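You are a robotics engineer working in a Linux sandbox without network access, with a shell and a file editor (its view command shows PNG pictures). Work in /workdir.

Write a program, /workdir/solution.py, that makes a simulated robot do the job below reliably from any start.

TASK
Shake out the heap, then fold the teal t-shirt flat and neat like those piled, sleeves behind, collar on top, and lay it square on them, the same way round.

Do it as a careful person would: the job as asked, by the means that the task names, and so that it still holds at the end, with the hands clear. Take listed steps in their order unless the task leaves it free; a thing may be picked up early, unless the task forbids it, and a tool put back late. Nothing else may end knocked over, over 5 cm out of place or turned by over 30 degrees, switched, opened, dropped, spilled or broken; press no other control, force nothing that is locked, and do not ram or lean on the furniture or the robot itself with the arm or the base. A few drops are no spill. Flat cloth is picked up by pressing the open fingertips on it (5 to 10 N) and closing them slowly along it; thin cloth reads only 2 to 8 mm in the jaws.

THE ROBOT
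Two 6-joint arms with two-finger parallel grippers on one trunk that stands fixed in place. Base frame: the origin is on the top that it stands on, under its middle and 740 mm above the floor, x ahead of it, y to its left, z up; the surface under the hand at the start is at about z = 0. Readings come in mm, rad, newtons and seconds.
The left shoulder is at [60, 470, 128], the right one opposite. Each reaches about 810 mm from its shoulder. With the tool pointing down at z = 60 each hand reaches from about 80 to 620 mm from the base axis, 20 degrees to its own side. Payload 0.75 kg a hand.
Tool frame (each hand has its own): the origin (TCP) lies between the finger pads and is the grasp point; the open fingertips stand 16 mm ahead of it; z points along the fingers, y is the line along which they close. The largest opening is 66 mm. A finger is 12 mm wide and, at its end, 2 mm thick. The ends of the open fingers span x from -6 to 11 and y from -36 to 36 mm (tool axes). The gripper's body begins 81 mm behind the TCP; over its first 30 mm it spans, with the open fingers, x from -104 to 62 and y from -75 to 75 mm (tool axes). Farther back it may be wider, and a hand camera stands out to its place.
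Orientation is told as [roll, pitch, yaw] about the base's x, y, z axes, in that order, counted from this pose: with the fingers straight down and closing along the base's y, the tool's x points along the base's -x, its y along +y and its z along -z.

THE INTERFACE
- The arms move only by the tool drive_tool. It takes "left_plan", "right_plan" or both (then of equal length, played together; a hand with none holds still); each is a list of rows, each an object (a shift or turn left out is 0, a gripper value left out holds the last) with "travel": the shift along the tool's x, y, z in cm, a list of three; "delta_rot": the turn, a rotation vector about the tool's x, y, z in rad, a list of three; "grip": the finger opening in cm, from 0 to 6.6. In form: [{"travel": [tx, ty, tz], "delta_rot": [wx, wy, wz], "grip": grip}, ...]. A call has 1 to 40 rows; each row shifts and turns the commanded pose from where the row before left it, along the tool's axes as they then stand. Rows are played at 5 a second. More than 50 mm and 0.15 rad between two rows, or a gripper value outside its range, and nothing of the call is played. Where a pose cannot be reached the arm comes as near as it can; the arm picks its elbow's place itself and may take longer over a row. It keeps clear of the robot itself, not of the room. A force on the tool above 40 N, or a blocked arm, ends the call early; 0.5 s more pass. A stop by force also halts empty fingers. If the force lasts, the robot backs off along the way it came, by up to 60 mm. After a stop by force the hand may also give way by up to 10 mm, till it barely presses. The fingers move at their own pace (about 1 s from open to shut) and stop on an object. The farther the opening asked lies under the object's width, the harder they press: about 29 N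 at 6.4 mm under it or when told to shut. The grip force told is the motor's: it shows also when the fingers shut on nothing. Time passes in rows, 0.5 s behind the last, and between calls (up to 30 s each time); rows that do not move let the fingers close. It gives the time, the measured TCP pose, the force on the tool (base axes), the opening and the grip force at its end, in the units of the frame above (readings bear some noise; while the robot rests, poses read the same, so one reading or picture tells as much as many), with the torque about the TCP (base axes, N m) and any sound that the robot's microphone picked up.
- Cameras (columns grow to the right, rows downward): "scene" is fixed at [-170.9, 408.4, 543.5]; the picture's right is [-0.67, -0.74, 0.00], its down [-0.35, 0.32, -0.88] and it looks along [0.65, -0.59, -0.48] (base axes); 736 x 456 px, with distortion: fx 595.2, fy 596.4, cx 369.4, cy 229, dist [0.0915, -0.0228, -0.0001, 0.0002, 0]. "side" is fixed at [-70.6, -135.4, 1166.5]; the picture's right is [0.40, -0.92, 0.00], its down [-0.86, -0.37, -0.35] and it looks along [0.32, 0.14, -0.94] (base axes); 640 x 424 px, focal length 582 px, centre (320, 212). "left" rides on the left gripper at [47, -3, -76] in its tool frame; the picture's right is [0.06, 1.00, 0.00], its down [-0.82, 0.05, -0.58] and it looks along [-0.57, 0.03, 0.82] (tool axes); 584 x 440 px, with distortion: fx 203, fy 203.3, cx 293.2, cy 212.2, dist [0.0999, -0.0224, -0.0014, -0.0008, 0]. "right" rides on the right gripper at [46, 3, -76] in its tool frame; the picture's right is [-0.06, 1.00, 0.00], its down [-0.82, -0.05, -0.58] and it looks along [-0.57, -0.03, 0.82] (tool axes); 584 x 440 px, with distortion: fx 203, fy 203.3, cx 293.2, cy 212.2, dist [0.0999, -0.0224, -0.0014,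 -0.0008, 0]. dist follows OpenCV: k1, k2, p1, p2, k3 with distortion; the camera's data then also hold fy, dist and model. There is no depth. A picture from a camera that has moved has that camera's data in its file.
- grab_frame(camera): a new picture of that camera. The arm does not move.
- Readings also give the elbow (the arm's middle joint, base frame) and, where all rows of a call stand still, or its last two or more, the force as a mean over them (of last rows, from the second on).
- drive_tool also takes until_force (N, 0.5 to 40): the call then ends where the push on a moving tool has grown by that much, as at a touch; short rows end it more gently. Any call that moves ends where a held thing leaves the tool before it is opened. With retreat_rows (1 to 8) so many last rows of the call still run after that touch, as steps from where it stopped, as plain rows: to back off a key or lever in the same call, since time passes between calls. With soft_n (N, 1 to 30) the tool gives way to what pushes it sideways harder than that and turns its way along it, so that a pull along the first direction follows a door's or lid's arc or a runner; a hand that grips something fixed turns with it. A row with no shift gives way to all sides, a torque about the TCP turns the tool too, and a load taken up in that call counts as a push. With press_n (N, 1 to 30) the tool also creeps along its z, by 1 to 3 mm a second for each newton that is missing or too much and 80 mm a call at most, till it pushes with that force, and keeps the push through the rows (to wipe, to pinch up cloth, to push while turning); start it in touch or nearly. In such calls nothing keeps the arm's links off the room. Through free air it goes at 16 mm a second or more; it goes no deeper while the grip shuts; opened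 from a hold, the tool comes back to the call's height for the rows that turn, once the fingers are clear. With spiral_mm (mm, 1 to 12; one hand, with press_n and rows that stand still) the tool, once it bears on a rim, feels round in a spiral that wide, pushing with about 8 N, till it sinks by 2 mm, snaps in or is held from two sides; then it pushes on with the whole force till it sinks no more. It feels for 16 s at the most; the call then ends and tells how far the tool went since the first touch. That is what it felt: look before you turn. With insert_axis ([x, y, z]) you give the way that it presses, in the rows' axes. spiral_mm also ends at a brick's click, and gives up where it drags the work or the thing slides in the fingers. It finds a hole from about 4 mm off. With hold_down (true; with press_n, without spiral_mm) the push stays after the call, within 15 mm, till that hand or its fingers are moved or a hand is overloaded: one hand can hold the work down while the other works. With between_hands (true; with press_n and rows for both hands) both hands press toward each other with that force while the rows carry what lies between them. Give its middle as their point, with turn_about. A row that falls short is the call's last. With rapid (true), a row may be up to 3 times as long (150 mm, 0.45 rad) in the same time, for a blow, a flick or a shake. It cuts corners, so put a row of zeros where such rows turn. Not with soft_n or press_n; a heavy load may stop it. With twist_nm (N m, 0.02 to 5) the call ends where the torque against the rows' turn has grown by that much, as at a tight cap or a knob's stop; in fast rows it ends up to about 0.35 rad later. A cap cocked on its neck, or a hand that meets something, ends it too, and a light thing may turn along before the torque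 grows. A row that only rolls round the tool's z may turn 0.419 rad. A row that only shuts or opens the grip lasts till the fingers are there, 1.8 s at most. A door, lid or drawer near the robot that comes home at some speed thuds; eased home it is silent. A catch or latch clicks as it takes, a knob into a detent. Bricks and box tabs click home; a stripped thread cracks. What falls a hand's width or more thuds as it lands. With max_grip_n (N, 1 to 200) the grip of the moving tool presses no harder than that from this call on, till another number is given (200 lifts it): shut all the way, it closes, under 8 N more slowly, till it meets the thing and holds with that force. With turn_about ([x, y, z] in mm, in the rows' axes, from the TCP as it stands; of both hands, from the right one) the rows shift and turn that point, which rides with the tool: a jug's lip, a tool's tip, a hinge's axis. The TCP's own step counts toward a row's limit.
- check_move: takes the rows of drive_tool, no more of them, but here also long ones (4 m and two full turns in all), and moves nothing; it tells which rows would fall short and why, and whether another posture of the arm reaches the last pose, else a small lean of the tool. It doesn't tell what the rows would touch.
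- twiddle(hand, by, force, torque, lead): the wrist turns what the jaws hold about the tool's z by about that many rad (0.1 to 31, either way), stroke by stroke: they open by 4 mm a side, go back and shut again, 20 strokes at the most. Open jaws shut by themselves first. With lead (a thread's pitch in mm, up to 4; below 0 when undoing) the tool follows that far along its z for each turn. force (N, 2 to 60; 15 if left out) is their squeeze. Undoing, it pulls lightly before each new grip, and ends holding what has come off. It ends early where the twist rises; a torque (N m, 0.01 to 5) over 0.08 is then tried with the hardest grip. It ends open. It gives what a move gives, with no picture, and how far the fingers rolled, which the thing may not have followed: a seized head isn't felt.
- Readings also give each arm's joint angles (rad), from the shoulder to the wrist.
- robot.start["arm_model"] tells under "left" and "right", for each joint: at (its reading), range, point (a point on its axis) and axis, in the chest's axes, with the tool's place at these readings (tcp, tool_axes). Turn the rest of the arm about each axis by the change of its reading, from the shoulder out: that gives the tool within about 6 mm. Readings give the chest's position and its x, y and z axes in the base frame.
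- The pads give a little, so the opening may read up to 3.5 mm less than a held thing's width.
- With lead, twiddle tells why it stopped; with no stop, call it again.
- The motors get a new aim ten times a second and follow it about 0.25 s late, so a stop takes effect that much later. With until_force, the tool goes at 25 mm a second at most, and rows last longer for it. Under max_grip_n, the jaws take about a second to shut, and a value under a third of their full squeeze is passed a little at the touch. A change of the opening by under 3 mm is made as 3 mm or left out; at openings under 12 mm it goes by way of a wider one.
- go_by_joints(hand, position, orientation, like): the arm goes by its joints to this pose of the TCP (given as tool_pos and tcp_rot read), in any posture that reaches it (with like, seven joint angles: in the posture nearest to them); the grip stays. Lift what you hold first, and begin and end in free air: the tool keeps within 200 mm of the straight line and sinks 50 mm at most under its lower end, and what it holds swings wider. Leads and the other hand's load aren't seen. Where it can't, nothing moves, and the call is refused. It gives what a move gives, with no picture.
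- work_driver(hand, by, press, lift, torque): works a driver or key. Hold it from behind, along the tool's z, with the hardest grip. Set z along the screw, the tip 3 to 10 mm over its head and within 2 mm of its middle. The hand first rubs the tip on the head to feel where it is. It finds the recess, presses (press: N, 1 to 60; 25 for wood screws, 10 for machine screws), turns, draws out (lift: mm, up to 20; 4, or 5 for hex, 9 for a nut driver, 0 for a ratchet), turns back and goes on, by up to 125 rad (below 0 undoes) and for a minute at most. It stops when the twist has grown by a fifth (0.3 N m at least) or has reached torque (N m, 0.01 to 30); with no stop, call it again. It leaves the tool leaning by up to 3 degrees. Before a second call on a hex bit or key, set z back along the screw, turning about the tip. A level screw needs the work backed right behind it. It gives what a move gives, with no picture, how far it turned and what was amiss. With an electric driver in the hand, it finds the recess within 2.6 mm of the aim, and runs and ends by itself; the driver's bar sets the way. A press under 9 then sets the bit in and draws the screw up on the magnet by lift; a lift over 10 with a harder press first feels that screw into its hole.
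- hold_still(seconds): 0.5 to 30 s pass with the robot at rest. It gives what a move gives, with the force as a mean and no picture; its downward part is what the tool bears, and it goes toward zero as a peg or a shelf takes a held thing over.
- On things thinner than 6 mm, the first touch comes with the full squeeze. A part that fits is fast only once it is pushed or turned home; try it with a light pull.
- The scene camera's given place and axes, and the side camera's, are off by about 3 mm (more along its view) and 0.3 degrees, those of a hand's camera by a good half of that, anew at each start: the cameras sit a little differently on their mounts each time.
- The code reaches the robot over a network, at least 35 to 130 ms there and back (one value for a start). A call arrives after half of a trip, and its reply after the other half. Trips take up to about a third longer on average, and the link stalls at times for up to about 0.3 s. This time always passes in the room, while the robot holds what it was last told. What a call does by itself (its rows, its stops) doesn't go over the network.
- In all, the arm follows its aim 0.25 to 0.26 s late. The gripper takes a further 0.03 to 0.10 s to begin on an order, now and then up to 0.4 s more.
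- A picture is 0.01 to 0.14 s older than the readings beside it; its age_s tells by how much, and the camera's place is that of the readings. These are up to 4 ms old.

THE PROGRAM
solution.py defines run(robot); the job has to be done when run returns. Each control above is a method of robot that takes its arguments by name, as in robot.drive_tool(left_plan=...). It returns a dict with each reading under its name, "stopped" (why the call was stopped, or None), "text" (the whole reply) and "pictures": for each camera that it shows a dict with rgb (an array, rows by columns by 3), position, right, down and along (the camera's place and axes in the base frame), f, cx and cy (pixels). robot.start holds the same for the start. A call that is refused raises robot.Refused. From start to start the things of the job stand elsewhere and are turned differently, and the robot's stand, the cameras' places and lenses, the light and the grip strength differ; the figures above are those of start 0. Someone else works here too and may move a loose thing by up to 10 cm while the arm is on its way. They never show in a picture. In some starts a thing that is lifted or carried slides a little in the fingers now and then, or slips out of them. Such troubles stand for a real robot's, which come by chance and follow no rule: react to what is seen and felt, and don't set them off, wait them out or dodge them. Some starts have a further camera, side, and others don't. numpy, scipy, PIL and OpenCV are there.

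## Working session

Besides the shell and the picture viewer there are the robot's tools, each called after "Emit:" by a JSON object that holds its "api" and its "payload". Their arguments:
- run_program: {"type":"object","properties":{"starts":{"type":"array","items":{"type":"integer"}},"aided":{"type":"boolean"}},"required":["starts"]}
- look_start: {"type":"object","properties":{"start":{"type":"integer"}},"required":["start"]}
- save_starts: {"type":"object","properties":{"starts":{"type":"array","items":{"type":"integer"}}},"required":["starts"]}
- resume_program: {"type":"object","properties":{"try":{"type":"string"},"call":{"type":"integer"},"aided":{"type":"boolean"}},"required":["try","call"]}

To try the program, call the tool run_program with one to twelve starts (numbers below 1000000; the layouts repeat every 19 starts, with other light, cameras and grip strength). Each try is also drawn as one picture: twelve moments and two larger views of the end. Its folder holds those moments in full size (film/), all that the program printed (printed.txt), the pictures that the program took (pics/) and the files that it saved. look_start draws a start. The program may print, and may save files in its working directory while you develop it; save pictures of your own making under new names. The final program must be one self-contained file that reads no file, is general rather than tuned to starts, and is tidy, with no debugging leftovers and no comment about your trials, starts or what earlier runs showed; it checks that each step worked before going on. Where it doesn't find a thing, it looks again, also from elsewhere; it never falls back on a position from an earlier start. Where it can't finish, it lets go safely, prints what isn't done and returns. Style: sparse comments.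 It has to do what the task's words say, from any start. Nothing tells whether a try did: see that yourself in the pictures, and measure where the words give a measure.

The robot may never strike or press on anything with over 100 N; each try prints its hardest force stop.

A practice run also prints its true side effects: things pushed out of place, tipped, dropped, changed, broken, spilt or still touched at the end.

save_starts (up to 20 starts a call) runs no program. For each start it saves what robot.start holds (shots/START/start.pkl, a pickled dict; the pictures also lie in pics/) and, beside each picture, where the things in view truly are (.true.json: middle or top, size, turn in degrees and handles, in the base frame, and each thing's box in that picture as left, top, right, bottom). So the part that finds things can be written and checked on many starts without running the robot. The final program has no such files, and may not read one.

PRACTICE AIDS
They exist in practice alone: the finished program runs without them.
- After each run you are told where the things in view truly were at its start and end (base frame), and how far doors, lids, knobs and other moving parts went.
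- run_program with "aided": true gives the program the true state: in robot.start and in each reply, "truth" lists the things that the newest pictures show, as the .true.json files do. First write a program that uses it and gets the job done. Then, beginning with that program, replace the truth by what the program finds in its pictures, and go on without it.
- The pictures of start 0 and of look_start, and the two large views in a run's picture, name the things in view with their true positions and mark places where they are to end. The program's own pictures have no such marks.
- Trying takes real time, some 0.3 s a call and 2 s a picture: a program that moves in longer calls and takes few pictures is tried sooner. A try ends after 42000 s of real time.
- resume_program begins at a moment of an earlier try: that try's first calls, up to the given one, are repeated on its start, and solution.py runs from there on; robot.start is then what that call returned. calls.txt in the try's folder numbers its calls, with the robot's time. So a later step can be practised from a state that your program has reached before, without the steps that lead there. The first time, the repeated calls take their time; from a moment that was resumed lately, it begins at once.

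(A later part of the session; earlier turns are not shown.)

```bash
cd /workdir && sed -n 1,360p src/job.py
```

```text
LEANS = grid((-0.9, 0.9), (-0.9, 0.9), (13, 13))


class Grasp:
    """A wish to pinch the cloth at place, closing along a direction; spin is how the hand is to turn afterwards."""

    def __init__(self, place, closing, lean=UPRIGHT, opening=45.0, spin=0.0, leeway=0.6):
        self.place, self.closing, self.lean = place, closing, lean
        self.opening, self.spin, self.leeway = opening, spin, leeway


class Job:
    def __init__(self, robot):
        self.mover = Mover(robot)
        self.go = self.mover.go
        self.arms = self.left, self.right = self.mover.arms
        self.eyes = Eyes(self.mover)
        self.pile = self.sight = self.station = None
        self.twist, self.lays, self.released = {}, 0, []

    # Looking

    def survey(self):
        views = self.eyes.calibrate()
        views += self.find_pile(views)
        self.table = depth_inside(table_top(views))
        self.sight = Sight(views, 4.0, self.pile)
        self.plan_station()

    def arm_for(self, *points):
        """The arm that reaches all these points most easily."""
        return min(self.arms, key=lambda arm: max(self.effort(arm, point) for point in points))

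    def effort(self, arm, point):
        """Grows from zero where a point on the table is far, behind the mast or close to the arm's base."""
        distance = arm.distance(point)
        past_mast = abs(perp(heading(arm.azimuth(point))) @ arm.shoulder[:2])
        behind = max(95 - past_mast, 0) * (distance > arm.distance((0, 0)) - 10)
        return 0.05 * abs(distance - 400) + max(distance - 590, 0) + 4 * behind + 4 * max(185 - distance, 0)

    def find_pile(self, views, known=None):
        """Find the pile where it is known or among the flowers in views, else look round. Returns the further views."""
        taken = []
        for spot in [None, (450, 200), (450, -250), (-100, 280), (-100, -280), (350, 520), (350, -520)]:
            if spot:
                views = self.eyes.look(spot, [self.arm_for(spot)])
                taken += views
            guesses = [] if known is None or spot else [known]
            for guess in (place for view in views for place in flowers(view, 42.0)):
                if all(norm(guess - other) > 70 for other in guesses):
                    guesses.append(guess)
            for guess in sorted(guesses, key=lambda guess: fit_pile(views, at(guess, 42.0))[1])[:2]:
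                close = self.view_closely(guess)
                taken += close
                flower = locate_flower(close, at(guess, 42.0))
                if flower is not None:
                    pile, cost = fit_pile(close, flower)
                    if cost < 22 and 190 < pile.length < 260 and 150 < pile.width < 215:
                        self.pile = pile
                        return taken
        raise Setback("the pile is not found")

    def view_closely(self, centre):
        arm = self.arm_for(centre)
        other = self.right if arm is self.left else self.left
        if norm(other.tip[:2] - centre) < 400:
            self.rest([other])
        return [view for back, swing in ((130, 0.3), (20, -0.25))
                for view in self.eyes.look(centre, [arm], 290.0, back, swing)]

    def pile_moved(self, sight):
        plain = morph(self.pile.footprint(), cv2.MORPH_ERODE, 14) & ~near(self.pile.flower, 75)
        return area(sight.wood & plain) > 400

    def observe(self, centre=None, height=3.0):
        """Look at the shirt until all of its outline has been seen."""
        if centre is None:
            centre = self.sight.points.mean(0) if len(self.sight.points) else self.station.place((200, 0))
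        views = []
        for back, swing in ((200, 0.0), (260, 0.4), (170, -0.3)):
            views += self.eyes.look(centre, back=back, swing=swing)
            self.sight = Sight(views, height, self.pile)
            if self.pile_moved(self.sight):
                self.find_pile(views)
                self.plan_station()
                self.sight = Sight(views, height, self.pile)
            if len(self.sight.points):
                centre = self.sight.points.mean(0)
                rim = (self.sight.depth < -6) & (self.sight.depth > -16) & (self.table > 0) & self.open_top()
                if area(morph(rim & ~self.sight.seen, cv2.MORPH_OPEN, 2)) < 150:
                    break
        if not len(self.sight.points):
            raise Setback("the shirt is not seen")
        return self.sight

    def open_top(self):
        """The map without the pile and the robot's feet."""
        taken = self.pile.footprint() | near((0, 0), 54)
        for arm in self.arms:
            x, y = arm.shoulder[:2]
            taken |= near((x, y), 105) | (abs(MAP_X - x + 140) < 110) & (abs(MAP_Y - y) < 55)
        return ~taken

    def plan_station(self):
        """Choose where the shirt is to be spread: clear of all things, and within reach for every fold."""
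        room = np.minimum(depth_inside(self.open_top()), depth_inside(~self.pile.footprint()) - 8)
        body = np.r_[SHIRT_OUTLINE, grid((50, 370), (-110, 110), (7, 5)), grid((-12, 20), (-172, 172), (2, 2))]

        def frame(x):
            return Frame(x[:2], x[2] / 300)

        def lying(x):
            points = frame(x).place(body)
            edge, top, free = sample(self.table, points), body[:, 0] > 365, sample(room, points).min()
            overhang = max(10 - edge[top].min(), 0)
            return (3 * max(6 - free, 0) + 0.2 * max(30 - free, 0) + max(20 - edge[~top].min(), 0)
                    + 0.3 * overhang + 0.7 * max(overhang - 55, 0))

        def cost(x):
            return lying(x) + self.awkwardness(frame(x))

        guesses = [(x, y, 300 * angle) for angle in np.arange(-0.9, 0.91, 0.15)
                   for x, y in sorted(grid((20, 160), (-150, 150), (8, 13)), key=lambda p: lying((*p, 300 * angle)))[:16]]
        first = np.array(min(guesses, key=cost))
        best = minimize(cost, first, method="Nelder-Mead",
                        options=dict(initial_simplex=first + 15 * np.eye(4, 3), maxfev=120, xatol=1, fatol=0.2))
        self.station = frame(best.x)

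    def awkwardness(self, frame):
        """How hard it is for the arms to lay and fold a shirt that lies in frame."""
        cost = 0.0
        for (s, half, z), inward, forward, toe in (((-6, 160, 20), 0.42, 0.42, 0.7), ((4, 75, 3), 0.5, 0, 0)):
            poses = {}
            for arm in self.arms:
                tip = at(frame.place((s, half * arm.side)), z)
                lean = forward * frame.along - arm.side * inward * frame.across
                poses[arm] = tip, arm.axes_for(tip, frame.angle - arm.side * (np.pi / 2 + toe), lean)
                cost += 0.3 * max(arm.distance(tip) - 540, 0) + 0.3 * max(240 - arm.distance(tip), 0)
            cost += 2 * max(18 - self.mover.clearance(poses), 0)
        for arm in self.arms:
            cost += 0.4 * max(arm.distance(frame.place((424, 143 * arm.side))) - arm.reach(460) + 10, 0)
            cost += 0.1 * max(arm.distance(frame.place((360, 70 * arm.side))) - 600, 0)
            sleeve = frame.place([(330, 230 * arm.side), (330, -40 * arm.side)])
            cost += 0.1 * min(max(self.effort(a, point) for point in sleeve) for a in self.arms)
        return cost

    # Handling

    def rest(self, arms):
        self.go({arm: [dict(tip=at(arm.tip, max(arm.tip[2], 140)))] for arm in arms})
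        self.mover.travel({arm: dict(tip=arm.home, yaw=0.0, lean=UPRIGHT) for arm in arms})

    def floor_at(self, place):
        inside = abs(self.pile.coords(place)) < (self.pile.length / 2 + 10, self.pile.width / 2 + 10)
        return self.pile.height if inside.all() else 0.0

    def room_for(self, arm, tip, axes, opening, others):
        """The least gap from a hand at that pose to the robot, the table and the pile."""
        body = arm.balls(tip, axes)[1:]
        fingers = np.c_[tip + np.outer((1, -1), axes[:, 1]) * opening / 2, (2, 2)]
        return min(self.mover.clearance({arm: (tip, axes), **others}), gap(fingers, arm.fixed),
                   arm.mast_gap(tip, axes, opening), (body[1:, 2] - body[1:, 3]).min(),
                   self.pile.gap(body if tip[2] > 20 else np.r_[body, fingers]) - 3)

    def unease(self, arm, tip, yaw, lean):
        """Above zero where a pose strains the arm or brings it close to the robot, the table or the pile."""
        axes = arm.axes_for(tip, yaw, lean)
        body, wrist = arm.balls(tip, axes), arm.elbow_and_wrist(tip, axes)[1]
        room = min(gap(body, arm.fixed), (body[2:, 2] - body[2:, 3]).min(), self.pile.gap(body[2:]))
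        return (max(14 - room, 0) + 100 * max(arm.strain(tip, axes), 0) + 0.3 * max(120 - arm.distance(wrist), 0)
                + 60 * max(abs(arm.azimuth(wrist)) - 2.75, 0))

    def eased(self, paths):
        """The paths with each hand leaning as near to what is asked as its arm easily can."""
        result = {}
        for arm, path in paths.items():
            state, last, result[arm] = dict(tip=arm.tip, yaw=arm.yaw, lean=arm.lean), UPRIGHT, []
            for step in path:
                state.update({key: step[key] for key in state if key in step})
                costs = np.linalg.norm(LEANS, axis=1) + 0.7 * np.linalg.norm(LEANS - last, axis=1)
                least = np.inf
                for k in np.argsort(costs):
                    if costs[k] >= least:
                        break
                    cost = costs[k] + 0.1 * self.unease(arm, state["tip"], state["yaw"], state["lean"] + LEANS[k])
                    if cost < least:
                        least, last = cost, LEANS[k]
                result[arm].append(dict(step, lean=state["lean"] + last))
        return result

    def carry(self, paths, **options):
        """Move the hands that hold cloth, and check that they still do."""
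        self.go(self.eased(paths), **options)
        self.check_hold(paths)

    def plan_grasps(self, grasps):
        """For each grasp the yaw and lean that keep the hand clear and its fingertips level; and the cost of all."""
        poses, plans, total = {}, {}, 0.0
        for arm, grasp in grasps.items():
            tip, middle = at(grasp.place, self.floor_at(grasp.place)), arm.azimuth(grasp.place) - grasp.spin / 2
            options = []
            for swerve, tilt in grid((-grasp.leeway, grasp.leeway), (-0.5, 0.5), (7, 5)):
                for offset in wrap(bearing(grasp.closing) + swerve - middle + np.array([np.pi, -np.pi]) / 2):
                    if abs(offset) + abs(grasp.spin) / 2 > 2.8:
                        continue
                    yaw = middle + offset
                    lean = grasp.lean + tilt * heading(yaw)
                    axes = arm.axes_for(tip, yaw, lean)
                    room = self.room_for(arm, tip, axes, grasp.opening, poses)
                    cost = (25 * abs(swerve) + 30 * abs(tilt) + 6 * abs(offset) + 100 * abs(axes[2, 1])
                            + 3 * max(14 - room, 0) + 200 * (room < 2) + 500 * max(arm.strain(tip, axes), 0))
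                    options.append((cost, dict(yaw=yaw, lean=lean, grip=grasp.opening), axes))
            if not options:
                return None, np.inf
            cost, plans[arm], axes = min(options, key=lambda option: option[0])
            poses[arm], total = (tip, axes), total + cost
        return plans, total

    def pinch(self, grasps):
        """Press the open fingers on the cloth and shut them, a little farther in if they stay empty."""
        plans, cost = self.plan_grasps(grasps)
        if cost > 200:
            raise Setback("no room for a hand")
        goals = {arm: dict(tip=arm.home, yaw=0.0, lean=UPRIGHT) for arm in self.arms}
        goals.update({arm: dict(plans[arm], tip=at(grasp.place, self.floor_at(grasp.place) + 135))
                      for arm, grasp in grasps.items()})
        self.mover.travel(goals)
        bared = Sight(self.eyes.glance(list(grasps)), 4.0).wood & (self.sight.depth > 14)
        if area(bared) > 3500 or any(area(bared & near(grasp.place, 60)) > 700 for grasp in grasps.values()):
            raise Setback("the shirt has been moved")
        for attempt in range(3):
            empty = [arm for arm in grasps if not arm.holds()]
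            if not empty:
                return
            if attempt:
                self.go({arm: [dict(plans[arm], tip=at(arm.tip, self.floor_at(arm.tip[:2]) + 60))] for arm in empty})
            self.press_and_shut({arm: self.sight.inward(grasps[arm].place, 7 * attempt) for arm in empty}, 9 + 2 * attempt)
        self.check_hold(grasps)

    def press_and_shut(self, spots, force):
        self.go({arm: [dict(tip=at(spot, self.floor_at(spot) + 40), speed=170)] for arm, spot in spots.items()})
        self.mover.settle(spots, (-5, 9))
        touch, sink, give = {}, {}, {}
        for arm, spot in spots.items():
            if norm(arm.true_tip()[:2] - spot) > 30:
                raise Setback("a hand does not get to its place")
            axes = arm.axes_for(at(spot, 0), arm.yaw, arm.lean)
            sink[arm] = arm.grip / 2 * abs(axes[2, 1])
            # The arm gives way the more, the farther it reaches.
            give[arm] = np.clip(3 * (arm.distance(spot) / 400)**2, 1.3, 6)
            touch[arm] = at(spot, self.floor_at(spot) + 6 - 2 * give[arm] + 6 * abs(axes[2, 0]) + sink[arm])
        self.go({arm: [dict(tip=touch[arm], speed=80)] for arm in spots})
        for _ in range(8):
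            light = [arm for arm in spots if arm.force[2] < force]
            if not light:
                break
            self.go({arm: [dict(tip=arm.tip - [0, 0, give[arm] * (0.6 if arm.force[2] > force - 2 else 1)])] for arm in light})
        down = [arm for arm in spots if arm.true_tip()[2] < self.floor_at(spots[arm]) + sink[arm] + 17]
        if not down:
            return
        try:
            self.go({arm: [dict(grip=0, tip=arm.tip - [0, 0, sink[arm]], rows=5), dict(rows=2)] for arm in down})
        except Setback:
            self.go({arm: [dict(rows=3)] for arm in down})

    def check_hold(self, arms):
        if not all(arm.holds() for arm in arms):
            raise Setback("a hand has no cloth")

    def release(self, ways, sweep=25.0, rise=8.0):
        """Open a little and draw each hand off along its way, which flattens the edge that it held."""
        paths = {}
        for arm, way in ways.items():
            free = (d for d in np.arange(sweep, 0, -5) if arm.mast_gap(arm.tip + at(d * way, 0), arm.pose()[1], 28) > -3)
            shift = way * next(free, 0.0)
            paths[arm] = [dict(tip=arm.tip + at(shift, rise), speed=90), dict(tip=arm.tip + at(shift, 110))]
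        try:
            self.go({arm: [dict(grip=28)] + path for arm, path in self.eased(paths).items()})
        except Setback:
            self.go({arm: [dict(grip=28), dict(tip=at(arm.tip, 150))] for arm in ways})

    def spin_between(self, a, b, angle):
        """The turn that brings a line with a on its left and b on its right to lie across angle."""
        return wrap(angle - bearing(perp(b - a)))

    def take_pair(self, grasps):
        """Pinch with both hands; returns the frame between them, whose left is the left hand."""
        a, b = (grasps[arm].place for arm in self.arms)
        bar = Frame((a + b) / 2, bearing(perp(b - a)))
        self.pinch(grasps)
        self.twist = {arm: round((arm.yaw - bar.angle - np.pi / 2) / np.pi) * np.pi + np.pi / 2 for arm in self.arms}
        return bar

    def abreast(self, frame, half, points, inward=0.5, forward=0.0, toe=0.0):
        """Paths for both hands, side by side across frame, through points of distance and height."""
        return {arm: [dict(tip=at(frame.place((s, arm.side * half)), z),
                           yaw=frame.angle + self.twist[arm] - arm.side * toe,
                           lean=forward * frame.along - arm.side * inward * frame.across) for s, z in points]
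                for arm in self.arms}

    def swing_to(self, bar, half, goal, goal_half, heights):
        """Paths that turn and carry the line between the hands from bar to goal."""
        count = 1 + int(abs(goal.angle - bar.angle) / 0.4)
        paths = {arm: [] for arm in self.arms}
        for t in np.arange(1, count + 1) / count:
            frame = Frame(bar.origin + t * (goal.origin - bar.origin), bar.angle + t * (goal.angle - bar.angle))
            for arm, (step,) in self.abreast(frame, half + t * (goal_half - half), [(0, np.interp(t, (0, 1), heights))]).items():
                paths[arm].append(dict(step, lean=arm.lean + t * (step["lean"] - arm.lean)))
        return paths

    def within_reach(self, frame, far, half, height):
        """The greatest distance along frame, up to far, at which both hands can be held at that height."""
        while far > 100 and any(arm.distance(frame.place((far, half * arm.side))) > arm.reach(height) for arm in self.arms):
            far -= 5
        return far

    def roomy(self, distance, half):
        """The station, turned straighter if a hand held high at that distance would be too near its shoulder."""
        frames = [Frame(self.station.origin, share * self.station.angle) for share in np.linspace(1, 0, 21)]
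        return next((frame for frame in frames
                     if all(arm.distance(frame.place((distance, half * arm.side))) > 215 for arm in self.arms)), frames[-1])

    def shake_out(self, bar, halves, height):
        """Lift the held cloth to the station, stretch it and shake it. Returns the hands' frame and half distance."""
        held = norm(self.left.tip - self.right.tip) / 2
        frame = self.roomy(270, halves[-1])
        middle = Frame(frame.place((220, 0)), frame.angle)
        lift = {arm: [dict(tip=at(arm.tip, 130))] for arm in self.arms}
        self.carry(chain(lift, self.swing_to(bar, held, middle, min(halves[0], max(held, 125)), (220, height))))
        for half in halves:
            self.carry(self.abreast(middle, half, [(0, height)]), speed=120)
            lack = half - norm(self.left.true_tip() - self.right.true_tip()) / 2
            if lack > 6:
                half -= lack + 3
                break
        shakes = [(55, height - 15), (-55, height - 15), (55, height - 15), (0, height)]
        self.carry(self.abreast(middle, half, shakes), speed=600, rapid=True)
        return middle, half

    def pair_cost(self, a, b):
        """How hard it is to pinch a with the left hand and b with the right."""
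        crossing = abs(wrap(bearing(a - b) - np.pi / 2))
        return self.effort(self.left, a) + self.effort(self.right, b) + 400 * max(crossing - 1.75, 0) + 10 * crossing

    def pinchable(self, point):
        return sample(self.table, point) > 5 and min(norm(point) - 85, *(arm.distance(point) - 150 for arm in self.arms)) > 0

    # Spreading

    def spread(self):
        """Take the cloth by its two farthest ends, shake it and lay its lower part out."""
        points = self.sight.points[(sample(self.table, self.sight.points) > 12)]
        ends = []
        for angle in np.arange(0, 2 * np.pi, np.pi / 18):
            end = extreme(points, heading(angle), 3)
            if self.pinchable(end) and all(norm(end - other) > 12 for other in ends):
                ends.append(end)
        opened = area(self.sight.cloth) > 45000
```

```bash
cd /workdir && sed -n 360,704p src/job.py
```

```text
        opened = area(self.sight.cloth) > 45000

        def merit(pair):
            # Cloth that lies open is best taken by the ends of one edge, and not where it was just let go.
            a, b = pair
            share = np.mean((points - a) @ perp(b - a) > 0)
            again = sum(norm(end - place) < 70 for end in pair for place in self.released) > 1
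            return norm(a - b) - 0.3 * self.pair_cost(a, b) - opened * 400 * min(share, 1 - share) - 300 * again

        pairs = [(a, b) for a in ends for b in ends if norm(a - b) > 130 and self.pair_cost(a, b) < 260]
        pairs.sort(key=merit, reverse=True)
        for a, b in pairs[:10]:
            line, spin = unit(a - b), self.spin_between(a, b, self.station.angle)
            grasps = {arm: Grasp(end - arm.side * 8 * line, perp(line), -arm.side * 0.3 * line, spin=spin)
                      for arm, end in zip(self.arms, (a, b))}
            if self.plan_grasps(grasps)[1] < 150:
                break
        else:
            return self.pull_out()
        middle, half = self.shake_out(self.take_pair(grasps), (150, 175, 190, 203, 214), 440)
        half = min(half, 200 if abs(self.station.angle) < 0.35 else 180)
        frame = self.roomy(300, half)
        far = self.within_reach(frame, 370, half, 410)
        self.carry(self.abreast(frame, half, [((far + 220) / 2, 435), (far, 405)]), speed=130)
        self.go({arm: [dict(rows=5)] for arm in self.arms})
        self.carry(self.abreast(frame, half, [(far - 120, 320), (65, 100), (65, 70)]), speed=220)
        self.released = [arm.tip[:2] for arm in self.arms]
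        self.go({arm: [dict(grip=45), dict(tip=arm.tip + [0, 0, 90])] for arm in self.arms})

    def pull_out(self):
        """With one hand, draw the cloth by an end to where both hands reach it."""
        points = self.sight.points[::7]
        points = points[(sample(self.sight.depth, points) < 14) & [self.pinchable(point) for point in points]]
        if not len(points):
            raise Setback("the shirt is out of reach")
        middle = self.sight.points.mean(0)
        end = max(points, key=lambda p: norm(p - middle) - 2 * self.effort(self.arm_for(p), p))
        arm = self.arm_for(end)
        self.pinch({arm: Grasp(end, perp(end - middle), leeway=1.5)})
        self.lay_from(arm)

    def lay_from(self, arm):
        """Lay the cloth that hangs from one hand in a line across the station."""
        line = [at(self.station.place((170, v * arm.side)), z) for v, z in ((-130, 470), (-110, 370), (20, 190), (130, 65))]
        self.go({arm: [dict(tip=at(arm.tip, max(arm.tip[2], 250)))]})
        self.go({arm: arm.route(line[0], yaw=arm.azimuth(line[0]), lean=UPRIGHT) + [dict(tip=tip) for tip in line[1:]]})
        self.go({arm: [dict(grip=45), dict(tip=arm.tip + [0, 0, 90])]})

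    def find_hem(self):
        """Grasps on the hem's two corners if it shows, else None."""
        frame, misfit = min(hems(self.sight), key=lambda hem: hem[1])
        if misfit > 7.5:
            return None
        a, b = self.hem_corners(frame)
        swap = self.pair_cost(b.place, a.place) < self.pair_cost(a.place, b.place)
        return dict(zip(self.arms, (b, a) if swap else (a, b)))

    def hem_corners(self, frame):
        """Grasps on the left and the right corner of the hem in frame."""
        coords = frame.coords(self.sight.points[sample(self.table, self.sight.points) > 4])
        grasps = []
        for side in (1, -1):
            way = unit((1, -side))
            close = coords[np.linalg.norm(coords - (0, 154 * side), axis=1) < 70]
            if not len(close):
                raise Setback("a corner of the hem is not seen")
            grasps.append(Grasp(frame.place(extreme(close, -way, 3) + 6 * way), frame.place(way) - frame.origin, leeway=0.8))
        return grasps

    def hang(self, hem, angle):
        """Take the hem as near to its corners as there is room, and shake the shirt, ready to be laid across angle."""
        a, b = (hem[arm].place for arm in self.arms)
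        half = 146.0
        for arm, grasp in hem.items():
            grasp.spin = self.spin_between(a, b, (self.station.angle + angle) / 2)
            for _ in range(12):
                if self.plan_grasps({arm: grasp})[1] < 110:
                    break
                grasp.place, half = grasp.place + 10 * arm.side * unit(b - a), half - 5
        return self.shake_out(self.take_pair(hem), (half,), 485)

    def lay_flat(self, hem):
        """Lay the shirt out at the station, from the collar to the hem."""
        frame = self.station
        middle, half = self.hang(hem, frame.angle)
        far = self.within_reach(frame, 424, half, 450)
        self.carry(chain(self.swing_to(middle, half, Frame(frame.place((far, 0)), frame.angle), half, (485, 450)),
                         self.abreast(frame, half, [(min(far, 400), 380), (min(far, 330), 290)]),
                         self.abreast(frame, half, [(184, 150)], 0.45, 0.3, 0.2),
                         self.abreast(frame, half, [(72, 60), (30, 24), (20, 15)], 0.42, 0.42, 0.7)), speed=220)
        self.release({arm: unit(arm.side * frame.across - frame.along) for arm in self.arms}, 22, 18)

    def turn_over(self, hem):
        """Set the hem down lengthwise and take it again with the hands exchanged."""
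        room = np.minimum(depth_inside(~self.pile.footprint()), self.table)

        def cost(option):
            frame, way = option
            total = 0.5 * np.maximum(20 - sample(room, frame.place(grid((0, 260 * way), (-160, 160)))), 0).mean()
            for arm in self.arms:
                first, last, again = frame.place([(200 * way, 146 * arm.side), (0, 146 * arm.side), (0, -146 * arm.side)])
                total += (max(arm.distance(first) - arm.reach(450) + 15, 0) + 2 * max(45 - sample(room, last), 0)
                          + max(arm.distance(last) - 680, 0) + 0.5 * self.effort(arm, again))
            return total

        frame, way = min(((Frame((x, y), angle), way) for x in (255, 270, 285, 300) for y in range(-160, 161, 20)
                          for angle in (np.pi / 2, -np.pi / 2) for way in (1, -1)), key=cost)
        middle, half = self.hang(hem, frame.angle)
        self.carry(chain(self.swing_to(middle, half, Frame(frame.place((200 * way, 0)), frame.angle), half, (485, 450)),
                         self.abreast(frame, half, [(way * s, z) for s, z in ((200, 260), (110, 110), (45, 35), (18, 15))], 0.2)),
                   speed=200)
        self.release({arm: -way * frame.along for arm in self.arms}, 22, 18)
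        self.observe(frame.place((80 * way, 0)))
        corners = self.hem_corners(Frame(frame.origin, bearing(way * frame.along)))
        self.lay_flat(dict(zip(self.arms, corners[::-way])))

    def shirt_frame(self):
        """Where the shirt lies if its body is spread flat, else None."""
        middle = self.sight.points.mean(0)
        guesses = [Frame(middle - 215 * heading(angle), angle) for angle in self.station.angle + np.array([-0.3, 0, 0.3])]
        frame, _ = fit_outline(self.sight.depth, BODY_OUTLINE[BODY_OUTLINE[:, 0] < 240], guesses)
        body = self.on_table(frame, np.r_[BODY_OUTLINE, grid((280, 340), (-160, 160), (3, 2))])
        missing = -sample(self.sight.depth, frame.place(body)) > np.where(body[:, 0] < 240, 16, 32)
        return frame if missing.sum() < 2 and norm(frame.origin - self.station.origin) < 50 else None

    def sleeves_out(self, frame):
        sleeves = [(s, side * v) for s, v in ((280, 170), (320, 174), (360, 155)) for side in (1, -1)]
        return (sample(self.sight.depth, frame.place(self.on_table(frame, np.array(sleeves)))) > -3).all()

    def on_table(self, frame, coords):
        return coords[sample(self.table, frame.place(coords)) > 8]

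    # Folding

    def fold_over(self, start, end, arc, drop, sweep):
        """Pinch the cloth's edge at start and lay it over on end."""
        arm, way = self.arm_for(start, end), unit(end - start)
        self.pinch({arm: Grasp(start, way, spin=wrap(arm.azimuth(start) - arm.azimuth(end)), leeway=1.2)})
        self.carry({arm: [dict(tip=at(start + (end - start) * (1 - np.cos(np.pi * t)) / 2,
                                      4 + drop * t + arc * np.sin(np.pi * t * 0.9999)**0.8), lean=-0.5 * t * way)
                          for t in np.arange(1, 7) / 6]}, speed=160)
        self.release({arm: sweep})

    def fold_side(self, frame, side, opposite):
        """Fold a side on to the back: first by its sleeve, then by whatever still sticks out."""
        half = self.pile.width / 2
        for attempt in range(7):
            # The hem end slides when a side is pulled; the opposite edge tells by how much.
            slide = np.clip(borders(frame.coords(self.sight.points) * (1, side), 30, 90)[0] + opposite, -30, 30)
            hem = frame.place((0, side * slide))
            frame = Frame(hem, bearing(frame.place((330, 0)) - hem))
            coords = frame.coords(self.sight.points) * (1, side)
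            sleeve, out = borders(coords, 306, 324)[1], coords[coords[:, 1] > half + 24]
            if len(out) < 15:
                return frame
            if sleeve > half + 40:
                start = np.array([315, sleeve - 8])
                while start[1] > 150 and not self.pinchable(frame.place(start * (1, side))):
                    start[1] -= 4
                end = np.array([315, 2 * half + 20 - start[1]])
                arc = min(95, 0.55 * (start[1] - end[1]))
            elif out[:, 0].min() < 110:
                start = extreme(out, (-0.6, 1)) + (5, -7)
                end = np.array([14, 2 * half - 140])
                arc = 0.4 * (start[1] - end[1])
            else:
                start = extreme(out, (0, 1)) - (0, 6)
                end = np.array([start[0], min(2 * half + 10 - start[1], start[1] - 50)])
                arc = 0.4 * (start[1] - end[1])
            if attempt == 6:
                break
            try:
                self.fold_over(frame.place(start * (1, side)), frame.place(end * (1, side)), arc, 13, -side * frame.across)
            except Setback as setback:
                print(setback)
                self.recover()
            self.observe(frame.place((220, 0)), 5.0)
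        raise Setback("a side is not folded")

    def fold_sides(self, frame):
        """Fold both sides with their sleeves on to the back."""
        half = self.pile.width / 2
        frame = self.fold_side(frame, 1, BODY_HALF)
        excess = borders(frame.coords(self.sight.points), 260, 380)[1] - half
        frame = Frame(frame.origin, frame.angle + 0.6 * excess / 330)
        return self.fold_side(frame, -1, half)

    def strip_frame(self, frame):
        """Where the shirt lies, at about frame, with its sides folded."""
        coords = frame.coords(self.sight.points)
        low, high = (frame.place((s, borders(coords, s - 50, s + 50).mean())) for s in (80, 330))
        strip = Frame(low, bearing(high - low))
        coords = strip.coords(self.sight.points)
        if np.ptp(coords[:, 0]) < 360 or np.ptp(coords[:, 1]) > self.pile.width + 55:
            raise Setback("the sides have come undone")
        return Frame(strip.place((borders(coords[:, ::-1], -70, 70)[0], 0)), strip.angle)

    def end_grasp(self, strip, arm):
        """A grasp on the strip's hem end, moved to its corner where the mast is in the way."""
        coords = strip.coords(self.sight.points)
        edge = borders(coords, 15, 50)[int(arm.side > 0)]
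        for inset, slant, opening in ((24, 0, 45), (18, 0.3, 40), (13, 0.55, 40), (8, 0.8, 40), (7, 1.2, 36)):
            v, closing = edge - inset * arm.side, heading(strip.angle - arm.side * slant)
            spot = strip.place((borders(coords[:, ::-1], v - 9, v + 9)[0] + 4 + 7 * slant, v))
            grasp = Grasp(spot, closing, -0.5 * arm.side * perp(closing), opening, leeway=0.2)
            if self.plan_grasps({arm: grasp})[1] < 50:
                break
        return grasp

    def fold_half(self, strip):
        """Fold the hem up to the collar; returns the packet's frame, from the middle of its fold to the collar."""
        grasps = {arm: self.end_grasp(strip, arm) for arm in self.arms}
        grips = [strip.coords(grasps[arm].place)[1] for arm in self.arms]
        half = min((grips[0] - grips[1]) / 2, 76)
        offset = np.mean(grips) - borders(strip.coords(self.sight.points), 15, 50).mean()
        self.take_pair(grasps)

        def beside(points, forward=0.0):
            return self.abreast(Frame(strip.place((0, offset)), strip.angle), half, points, 0.5, forward)

        collar = SHIRT_LENGTH - 10
        while collar > 310 and (sample(self.table, strip.place((collar, 0))) < 15 or
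                                any(arm.distance(strip.place((collar - 48, half * arm.side))) > 675 for arm in self.arms)):
            collar -= 5
        # Lifting the hem steeply draws the collar in, to where it lies on the table and within reach.
        lift = 158 + 1.15 * (378 - collar)
        top = collar - 245
        self.carry(beside([(25, 60), (45, lift), ((45 + top) / 2, max(lift, 145)), (top, 170)]), speed=150)
        coords = strip.coords(Sight(self.eyes.glance(self.arms), 4.0, self.pile).points)
        coords = coords[(abs(coords[:, 1]) < 130) & (coords[:, 0] > collar - 140)]
        if len(coords) > 500 and abs(coords[:, 0].max() - collar) < 65:
            collar = np.mean([extreme(coords[coords[:, 1] * side > 20], (1, 0))[0] + 2 for side in (1, -1)])
            strip = Frame(strip.place((0, np.clip(borders(coords, collar - 85, collar - 35).mean(), -20, 20))), strip.angle)
        end = collar - 2 * self.pile.length + 392
        self.carry(chain(beside([(end - 115, 155), (end - 50, 100)], -0.15), beside([(end - 12, 50), (end, 28)], -0.3)),
                   speed=170)
        self.release({arm: strip.along for arm in self.arms})
        return self.packet_frame(Frame(strip.place((collar - self.pile.length, 0)), strip.angle))

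    def packet_frame(self, guess):
        """Look at the packet that lies at about guess. Its frame starts at the middle of its fold and points to the collar."""
        coords = guess.coords(self.observe(guess.place((110, 0)), 12.0).points)
        fold = borders(coords[:, ::-1], -50, 50)[0]
        low, high = (guess.place((fold + s, borders(coords, fold + s - 25, fold + s + 25).mean())) for s in (40, 150))
        angle = guess.angle + wrap(bearing(high - low) - guess.angle) / 2
        return Frame(low - 40 * heading(angle), angle)

    def flip(self, packet, goal, floor):
        """Lift the packet by both ends of its fold and lay it face up, with its fold at goal, which points away from it."""
        half = 58.0
        self.take_pair({arm: Grasp(packet.place((8, half * arm.side)), packet.along, -0.5 * arm.side * packet.across, leeway=0.2)
                        for arm in self.arms})
        self.carry(self.abreast(packet, half, [(15, 75), (35, 140), (60, 200), (80, 260)]), speed=150)
        s, z, _ = self.descent[0]
        bar, over = Frame(packet.place((80, 0)), packet.angle), Frame(goal.place((s - 22, 0)), goal.angle)
        self.carry(chain(self.swing_to(bar, half, over, half, (260, floor + z + 20)), {arm: [dict(rows=3)] for arm in self.arms}), speed=150)
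        self.spy("hang", self.left)
        self.carry(chain(*(self.abreast(goal, half, [(s - 22, floor + 1.1 * z)], 0.5, -k / 2) for s, z, k in self.descent[1:])), speed=120)
        self.release({arm: goal.along for arm in self.arms})

    def stack(self, packet):
        """Lift the face-up packet by its fold and lay it on the pile."""
        pile = self.pile
        end = pile.length / 2 - 44
        spot = packet.place((23, 0))
        arm = self.arm_for(spot, pile.place((end, 0)), pile.place((-end, 0)))
        drift = arm.azimuth(pile.place((end, 0))) - arm.azimuth(spot)
        spin = drift + wrap(pile.angle - packet.angle - np.pi - drift)
        # A deep pinch raises a ridge that keeps the hanging packet flat.
        self.pinch({arm: Grasp(spot, packet.along, opening=OPEN, spin=spin - drift, leeway=0.0)})
        self.carry({arm: [dict(tip=at(packet.place((s, 0)), z)) for s, z in self.lift]}, speed=150)
        path = [dict(tip=at(pile.place((end + s, 0)), pile.height + z), lean=-k * pile.along) for s, z, k in self.descent]
        self.carry({arm: arm.route(path[0]["tip"], yaw=arm.yaw + spin, lean=UPRIGHT) + [dict(rows=3)]}, speed=150)
        self.spy("hang", arm)
        self.carry({arm: path[1:]}, speed=120)
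        self.spy("down", arm)
        self.release({arm: pile.along}, 30)

    lift = [(30, 75), (55, 130), (85, 180), (130, 290)]
    descent = [(-230, 260, 0), (-230, 185, 0), (-185, 175, 0), (-125, 140, 0.1), (-70, 90, 0.3), (-25, 40, 0.6), (0, 16, 0.6)]

    def recover(self):
        """After a setback, put down what is still held and get the hands up."""
        holding = [arm for arm in self.arms if arm.holds() and arm.tip[2] > 120]
        free = [arm for arm in self.arms if arm not in holding]
        if free:
            self.go({arm: [dict(grip=40), dict(tip=at(arm.tip, max(arm.tip[2], 140)))] for arm in free})
        if len(holding) == 1:
            self.rest(free)
            self.lay_from(holding[0])
        elif holding:
            self.go({arm: [dict(tip=at(arm.tip, 70)), dict(grip=45), dict(tip=at(arm.tip, 160))] for arm in holding})

    def advance(self):
        """Look at the shirt and do what comes next. True once it lies folded on the pile."""
        self.observe()
        frame, hem = self.shirt_frame(), self.find_hem()
        face_up = area(self.sight.white & self.sight.cloth) > 1000
        if frame and not face_up and (self.sleeves_out(frame) or self.lays > 1 or not hem):
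            self.lays = 0
            frame = self.fold_sides(frame)
            for attempt in range(3):
                strip = self.strip_frame(frame)
                try:
                    packet = self.fold_half(strip)
                    break
                except Setback as setback:
                    if attempt == 2:
                        raise
                    print(setback)
                    self.recover()
                    self.observe(frame.place((220, 0)), 5.0)
            self.find_pile(self.sight.views, self.pile.flower)
            self.stack(packet)
            return True
        self.lays += 1
        if hem and face_up and area(self.sight.cloth) > 100000 and self.station.coords(hem[self.left].place)[0] < 120:
            self.lays = 1
            self.turn_over(hem)
        elif hem and self.lays < 5:
            self.lay_flat(hem)
        else:
            self.lays = 0
            self.spread()
        return False


def chain(*paths):
    return {arm: [step for path in paths for step in path[arm]] for arm in paths[0]}


def run(robot):
    job = Job(robot)
    job.survey()
    for _ in range(ROUNDS):
        try:
            if job.advance():
                break
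        except Setback as setback:
            print(setback)
            job.recover()
    job.rest(job.arms)


ROUNDS = 8
```

```bash
cd /workdir && cat src/dbg.py src/e21.py; cat ed.py seq.py fv.py pv.py; ls; ls runs | tail -30
```

```text
import time, pickle, traceback, functools
T0=time.time();N=[0]
np.set_printoptions(precision=1,suppress=True,linewidth=250)
def log(*a):
    with open('log.txt','a') as f: print(*a,file=f)
def _fmt(x):
    if isinstance(x,Pile): return f'Pile({x.origin},{np.degrees(x.angle):.1f},{x.length:.0f}x{x.width:.0f}x{x.height:.0f},fl {x.flower})'
    if isinstance(x,Frame): return f'Frame({x.origin},{np.degrees(x.angle):.1f})'
    if isinstance(x,Grasp): return f'G({x.place},{np.degrees(bearing(x.closing)):.0f},sp {x.spin:.1f})'
    if isinstance(x,Arm): return x.name
    if isinstance(x,dict): return '{'+', '.join(f'{_fmt(k)}:{_fmt(v)}' for k,v in x.items())+'}'
    if isinstance(x,(list,tuple)): return '['+', '.join(_fmt(v) for v in x[:4])+']' if not(len(x) and isinstance(x[0],View)) else f'{len(x)} views'
    if isinstance(x,float): return f'{x:.2f}'
    return str(x) if not isinstance(x,Sight) else f'Sight({area(x.cloth):.0f},white {area(x.white&x.cloth):.0f})'
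def _pack(views): return [dict(v.__dict__,rgb=cv2.imencode('.jpg',v.rgb[...,::-1],[1,97,cv2.IMWRITE_JPEG_SAMPLING_FACTOR,cv2.IMWRITE_JPEG_SAMPLING_FACTOR_444])[1]) for v in views]
def dump(tag,views,job,**k):
    N[0]+=1;log('  dump',N[0],tag,'calls',CALLS[0])
    pickle.dump(dict(views=_pack(views),pile=job.pile and job.pile.__dict__,station=job.station and job.station.__dict__,**k),open(f'{N[0]:02d}_{tag}.pkl','wb'))
def save_state(job):
    pickle.dump(dict(arms=[(a.errors,a.mount) for a in job.arms],atlas=[x.astype(np.float16) for x in job.eyes.atlas],table=job.table>0,pile=job.pile.__dict__,station=job.station.__dict__),open('state.pkl','wb'))
def _wrap(cls,name,after=None):
    f=getattr(cls,name)
    @functools.wraps(f)
    def g(self,*a,**k):
        log(f'> {name} call {CALLS[0]}',_fmt(a)[:230]) if name not in('plan_grasps','find_hem','shirt_frame') else 0
        try: r=f(self,*a,**k)
        except Setback as e:
            if not getattr(e,'said',0): log('  SETBACK',name,e);e.said=1
            raise
        if r is not None: log(f'< {name}',_fmt(r)[:230])
        if after: after(self,r)
        return r
    setattr(cls,name,g)
def _surveyed(j,r):
    log('pile',_fmt(j.pile),'station',_fmt(j.station),*[(np.degrees(a.errors[:6]),a.errors[6:]) for a in j.arms]);dump('survey',j.sight.views,j,height=4.);save_state(j)
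_wrap(Job,'survey',_surveyed)
_wrap(Job,'observe',lambda j,r:dump('look',r.views,j,height=r.height))
_wrap(Job,'view_closely',lambda j,r:dump('close',r,j,height=30.))
for _n in 'find_pile hem_corners spread pull_out lay_from find_hem lay_flat turn_over shirt_frame fold_over fold_side fold_sides strip_frame sleeves_out fold_half stack recover pinch plan_grasps'.split(): _wrap(Job,_n)
_si=Sight.__init__
def _si2(self,views,height,pile=None): _si(self,views,height,pile);self.height=height
Sight.__init__=_si2
_reg=register
def register(*a,**k):
    r=_reg(*a,**k);REG.append(f'{len(r[1])}({norm(r[0][:3])*1000:.0f},{norm(r[0][3:]):.1f})' if r else '-');return r
REG=[];CALLS=[0]
class Spy:
    def __init__(s,r): s.r=r;s.start=r.start;s.Refused=r.Refused;s.job=None
    def grab_frame(s,**k): CALLS[0]+=1;return s.r.grab_frame(**k)
    def __getattr__(s,n): return getattr(s.r,n)
    def drive_tool(s,**k):
        CALLS[0]+=1;r=s.r.drive_tool(**k)
        odd=[l for l in r['text'].split('\n') if not l.startswith(('time','left_','right_','chest','left joints','right joints','stops so'))]
        if odd: log('  TEXT',CALLS[0],len(next(iter(k.values()))),'rows',*odd)
        return r
_go=Mover.go
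def _go2(self,paths,*a,**k):
    if REG: log('  reg',*REG);REG.clear()
    try: return _go(self,paths,*a,**k)
    finally:
        r=self.reply
        log(f"  go {CALLS[0]} t{r['time']:.0f} real {time.time()-T0:.0f} {(r['stopped'] or '')[:90]}",*[f"| {a.name[0]} {a.tip.round()} e {(a.true_tip()-a.tip).round()} F {a.force.round()} o {a.opening}" for a in paths])
Mover.go=_go2
def print(*a,file=None,_p=print):
    if file: _p(*a,file=file)
    else: _p(*a);log('PRINT',*a)
_run=run
def run(robot):
    import os;log('cwd',os.getcwd())
    try: (globals().get('experiment') or _run)(Spy(robot))
    except Exception: log(traceback.format_exc());raise

def _spy(self,tag,arm):
    o=self.left if arm is self.right else self.right
    log('  spy',tag,arm.name,'lean',arm.lean,'z axis',arm.reading[1][:,2]*10,'x axis',arm.reading[1][:,0]*10,'along',self.pile.along*10,'tip',self.pile.coords(arm.true_tip()[:2]))
    peek(self,tag,['scene','side'] if self.eyes.overhead else ['scene'])
Job.spy=_spy
_st=Job.stack
def _stack(self,packet):
    _st(self,packet)
    c=self.pile.origin;a=self.arm_for(c)
    dump('final',[v for back,swing in ((130,.3),(20,-.25),(40,.3),(130,-.25)) for v in self.eyes.look(c,[a],250.,back,swing)],self,height=50.)
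Job.stack=_stack


def resumed(robot,run):
    s0=pickle.load(open('/workdir/shots/0/start.pkl','rb'));st=pickle.load(open(f'/workdir/runs/{run}/state.pkl','rb'))
    r=robot.hold_still(seconds=0.5)
    robot.start=dict(s0,**{k:v for k,v in r.items() if k!='pictures'})
    j=Job(robot)
    for a,(e,m) in zip(j.arms,st['arms']):
        a.errors,a.mount=e,m;a.adopt(a.true_tip(),a.reading[1])
    j.eyes.atlas=tuple(x.astype(np.float32) for x in st['atlas']);j.table=depth_inside(st['table'])
    j.pile=object.__new__(Pile);j.pile.__dict__.update(st['pile']);j.station=Frame(st['station']['origin'],st['station']['angle'])
    return j
def peek(j,tag,cams):
    N[0]+=1
    for c in cams: cv2.imwrite(f'p{N[0]:02d}_{tag}_{c}.jpg',j.mover.robot.grab_frame(camera=c)['pictures'][c]['rgb'][...,::-1])
def watch(j,arm,place,target,lean=.5):
    d=np.asarray(target,float)-np.asarray(place[:2],float)
    j.mover.travel({arm:dict(tip=np.array(place,float),yaw=arm.azimuth(place)+wrap(bearing(d)-arm.azimuth(place)),lean=unit(d)*lean,grip=OPEN)})
def final(j):
    c=j.pile.origin;a=j.arm_for(c)
    dump('final',[v for back,swing in ((130,.3),(20,-.25)) for v in j.eyes.look(c,[a],250.,back,swing)],j,height=50.)

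def which(robot):
    import os
    n=int(os.getcwd().split('start')[-1].split('_')[0]);run=[r for r in sorted(os.listdir('/workdir/runs')) if r.startswith('024_') and r.endswith(f'start{n}')][0]
    l=[x for x in open(f'/workdir/runs/{run}/log.txt') if x.startswith('< fold_half')][-1]
    v=[float(x) for x in re.findall(r'-?\d+\.?\d*',l.split('Frame')[1])]
    return resumed(robot,run),Frame(v[:2],np.radians(v[2]))
def variant():
    q=open('/workdir/queue.txt').read().strip().split('\n');open('/workdir/queue.txt','w').write('\n'.join(q[1:]));log('VARIANT',q[0]);return q[0]
def one_hand(j,packet,spot,opening=45.,tilt=0.,face_up=False,take=20,closing=None,smooth=()):
    pile=j.pile;spot=np.array(spot,float);L=pile.length
    d=unit((L/2,0)-spot);H=((np.array([(L,60),(L,-60),(L-30,92),(L-30,-92),(0,95),(0,-95)])-spot)@d).max()
    dw=packet.place(d)-packet.origin;p=packet.place(spot)
    target=pile.place((L/2-spot[0],-spot[1] if face_up else spot[1]));w=unit(target-pile.origin);target=target-take*w
    arm=j.arm_for(p,target,target-H*w);other=j.left if arm is j.right else j.right
    drift=arm.azimuth(target)-arm.azimuth(p)
    spin=drift+wrap(bearing(w)-bearing(-dw if face_up else dw)-drift)
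    c=dw if closing is None else packet.place(closing)-packet.origin
    side=perp(c)*np.sign(perp(c)@(p-arm.shoulder[:2]))
    j.pinch({arm:Grasp(p,c,tilt*side,opening,spin=spin-drift,leeway=0.)})
    lean0=arm.lean
    k=H/200
    try: watch(j,other,at(p+unit(other.shoulder[:2]-p)*300,330),p,.6)
    except Setback as x: log('no watch',x)
    j.carry({arm:[dict(tip=at(p+k*s*dw,k*z)) for s,z in ((7,75),(32,130),(62,180),(100,260))]+[dict(rows=3)]},speed=150)
    peek(j,'lift',[other.name,'scene'])
    R=turn([0,0,spin])[:2,:2]
    path=[dict(tip=at(target+k*s*w,pile.height+16+k*(z-16)),lean=R@lean0-b*w*(tilt==0)) for s,z,b in j.descent]
    j.carry({arm:arm.route(path[0]['tip'],yaw=arm.yaw+spin,lean=R@lean0)+[dict(rows=3)]},speed=150)
    peek(j,'hang',['side'])
    j.carry({arm:path[1:4]},speed=120)
    peek(j,'half',['side'])
    j.carry({arm:path[4:]},speed=120)
    j.release({arm:w},30)
    final(j)
    for s in smooth:
        g=Grasp(pile.place((s,0)),pile.across,opening=12.,leeway=0.);plans,_=j.plan_grasps({arm:g})
        j.mover.travel({arm:dict(plans[arm],tip=at(g.place,140))})
        j.go({arm:[dict(tip=at(g.place,pile.height+8),speed=90)]})
        for _ in range(6):
            if arm.force[2]>6: break
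            j.go({arm:[dict(tip=arm.tip-[0,0,3])]})
        j.go({arm:[dict(grip=66,rows=7),dict(tip=at(g.place,140))]})
    if smooth: final(j)
def flipped(j,p):
    goal=Frame(p.place((180,0)),p.angle);j.flip(p,goal,0.)
    return j.packet_frame(Frame(goal.origin,goal.angle+np.pi))
def beside(j,p,offset,lift=90,opening=66.,depth=23,take=20):
    pile=j.pile;goal=Frame(pile.place((pile.length/2-13,-offset)),pile.angle)
    j.flip(p,goal,25. if offset<170 else 0.)
    views=j.eyes.look(pile.place((0,-offset)));j.sight=s=Sight(views,25.);dump('look',views,j,height=25.)
    c=pile.coords(s.points);right=borders(c,-50,50)[0];ends=borders(c[:,::-1],right+25,right+60);log('right',right,'ends',ends)
    j.sight=Sight(views,25.,pile)
    arm=j.left;width=190 if offset>170 else 178;s0=ends.mean()
    spot=pile.place((s0,right+width-depth));log('spot',pile.coords(spot))
    j.pinch({arm:Grasp(spot,pile.across,UPRIGHT,opening,leeway=0.)})
    v0=pile.coords(spot)[1];v1=pile.width/2-depth-take
    if offset>170: pts=[(v0,45),(v0+5,lift),(-60,lift+10),(0,lift),(v1-25,pile.height+30),(v1,pile.height+16)]
    else: pts=[(v0+5,pile.height+22),(v1-10,pile.height+22),(v1,pile.height+16)]
    path=[dict(tip=at(pile.place((s0*(v1-v)/(v1-v0),v)),z)) for v,z in pts]
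    for part in (path[:2],path[2:4],path[4:]):
        if part: j.carry({arm:part},speed=100);peek(j,'drag',['side'])
    j.release({arm:pile.across},30)
    final(j)
def experiment(robot):
    j,p=which(robot);j.spy=lambda *a:0
    p=j.packet_frame(p);log('packet',_fmt(p))
    eval(variant())
class Ed:
    def __init__(s,p): s.p='/workdir/src/'+p+'.py';s.s=open(s.p).read()
    def rep(s,a,b,n=1):
        assert a in s.s,a
        s.s=s.s.replace(a,b,n);s.save()
    def between(s,a,b,new):
        i=s.s.index(a);j=s.s.index(b,i);s.s=s.s[:i]+new+s.s[j:];s.save()
    def save(s): open(s.p,'w').write(s.s)
"""one row per try: all looks, small.  seq.py RUN zoom starts..."""
from dv import *
from multiprocessing import Pool
run,z=sys.argv[1],float(sys.argv[2]);N=int(os.environ.get('N',9));F=int(os.environ.get('F',1));fit=int(os.environ.get('FIT',290))
def one(f):
    return draw(f,z,fit=fit) if f else np.zeros((4,4,3),np.uint8)
fs=[]
for s in sys.argv[3:]:
    g=sorted(glob.glob(f'runs/{run}_start{s}/*_look.pkl'));g=g[F:F+N] if F>=0 else g[-N:];fs+=g+[None]*(N-len(g))
sheet(Pool(2).map(one,fs),N)
"""fold sequence in the shirt's frame.  fv.py zoom cols run..."""
from dv import *
import re
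from multiprocessing import Pool
z=float(sys.argv[1]);cols=int(sys.argv[2])
def nums(t): return [float(x) for x in re.findall(r'-?\d+\.?\d*',t)]
def one(a):
    f,fr,acts=a;d=load(f);m=mosaic([v for v in d['views'] if v.focal[0]<260],d['height'])
    sv=np.stack(np.meshgrid(np.arange(475,-45,-2/z),np.arange(245,-245,-2/z),indexing='ij'),-1)
    im=cv2.remap(m,S.cells(fr.place(sv)).astype(np.float32),None,cv2.INTER_CUBIC)
    px=lambda c:(int((245-c[1])*z/2),int((475-c[0])*z/2))
    for v in (95,-95): cv2.line(im,px((0,v)),px((434,v)),(255,255,0),1)
    for s in (0,434): cv2.line(im,px((s,95)),px((s,-95)),(255,255,0),1)
    for p,q in acts: cv2.arrowedLine(im,px(fr.coords(p)),px(fr.coords(q)),(255,0,0),1,tipLength=.06)
    cv2.putText(im,f[5:-9],(4,14),0,.45,(255,255,255),1);return im
jobs=[]
for r in sys.argv[3:]:
    last=None;fr=None
    for l in open(f'runs/{r}/log.txt'):
        if l.startswith('  dump') and ' look ' in l:
            last=[f'runs/{r}/{int(l.split()[1]):02d}_look.pkl',fr,[]]
            if fr: jobs.append(last)
        if l.startswith('> fold_sides'):
            n=nums(l.split('Frame')[1]);fr=S.Frame(n[:2],np.radians(n[2]));last[1]=fr
            if not jobs or jobs[-1] is not last: jobs.append(last)
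        if l.startswith('> fold_over'): n=np.array(nums(l.split('[[')[1]));last[2].append((n[:2],n[2:4]))
        if l.startswith(('> spread','> lay_flat','> stack')): fr=None
def two(i): return one(jobs[i])
sheet(Pool(2).map(two,range(len(jobs))),cols)
"""packet on table and on pile. pv.py zoom run..."""
from dv import *
from multiprocessing import Pool
z=float(sys.argv[1])
def inframe(m,fr,box,z):
    sv=np.stack(np.meshgrid(np.arange(box[1],box[0],-2/z),np.arange(box[2],-box[2],-2/z),indexing='ij'),-1)
    return cv2.remap(m,S.cells(fr.place(sv)).astype(np.float32),None,cv2.INTER_CUBIC),lambda c:(int((box[2]-c[1])*z/2),int((box[1]-c[0])*z/2))
def one(r):
    looks=sorted(glob.glob(f'runs/{r}/*_look.pkl'));fin=sorted(glob.glob(f'runs/{r}/*_final.pkl'))
    lines=open(f'runs/{r}/log.txt').read().split('\n');ims=[]
    import re
    for i,l in enumerate(lines):
        if l.startswith('< fold_half'):
            n=[float(x) for x in re.findall(r'-?\d+\.?\d*',l.split('Frame')[1])];fr=S.Frame(n[:2],np.radians(n[2]))
            ds=[int(x.split()[1]) for x in lines[:i] if x.startswith('  dump') and ' look ' in x][-2:]
            ims=[]
            for k,box in zip(ds,((-220,300,130),(-70,290,180))):
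                d=load(f'runs/{r}/{k:02d}_look.pkl');zz=z*360/(box[1]-box[0]);im,px=inframe(mosaic([v for v in d['views'] if v.focal[0]<260],d['height']),fr,box,zz)
                cv2.rectangle(im,px((0,94)),px((222,-94)),(255,255,0),1);ims.append(im)
    if fin:
        d=load(fin[-1]);p=d['pile'];fr=S.Frame(p.origin,p.angle+np.pi)
        vs=[v for v in d['views'] if v.focal[0]<260]
        for v in vs[:3]:
            im,px=inframe(v.plan(55,2.5),fr,(-180,180,180),z);cv2.rectangle(im,px((p.length/2,p.width/2)),px((-p.length/2,-p.width/2)),(255,0,0),1)
            cv2.circle(im,px(fr.coords(p.flower)),4,(255,0,0),-1);ims.append(im)
    if not ims: return None
    h=min(i.shape[0] for i in ims);im=np.ascontiguousarray(np.hstack([i[:h] for i in ims]));cv2.putText(im,r,(4,14),0,.5,(255,255,255),1);return im
rs=[os.path.basename(f) for a in sys.argv[2:] for f in sorted(glob.glob('runs/'+a))]
sheet([i for i in Pool(2).map(one,rs) if i is not None],int(os.environ.get('COLS',1)))
cls.py
crop.py
dv.py
ed.py
fake.py
fake2.py
fake3.py
fake4.py
fv.py
hm.py
lay.py
lay2.py
lay3.py
lay4.py
mk.sh
mont.py
old
ort.py
pics
piles.pkl
pk.py
pl.py
pv.py
queue.txt
raw.py
reg.py
reg2.py
reg3.py
runs
seq.py
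shots
solution.py
src
st.py
stack.py
start0
t1.py
t2.py
t3.py
t4.py
tables.pkl
util.py
v
wp.py
xv.py
021_start16
021_start2
021_start3
021_start4
021_start5
021_start7
022_start10
023_start4
024_start38
024_start39
024_start41
024_start42
024_start43
024_start44
024_start45
024_start47
024_start48
024_start51
024_start53
024_start55
025_start38
026_start38
027_start38
028_start38
029_start38
030_start38
031_start38
032_start38
033_start38
034_start38
```

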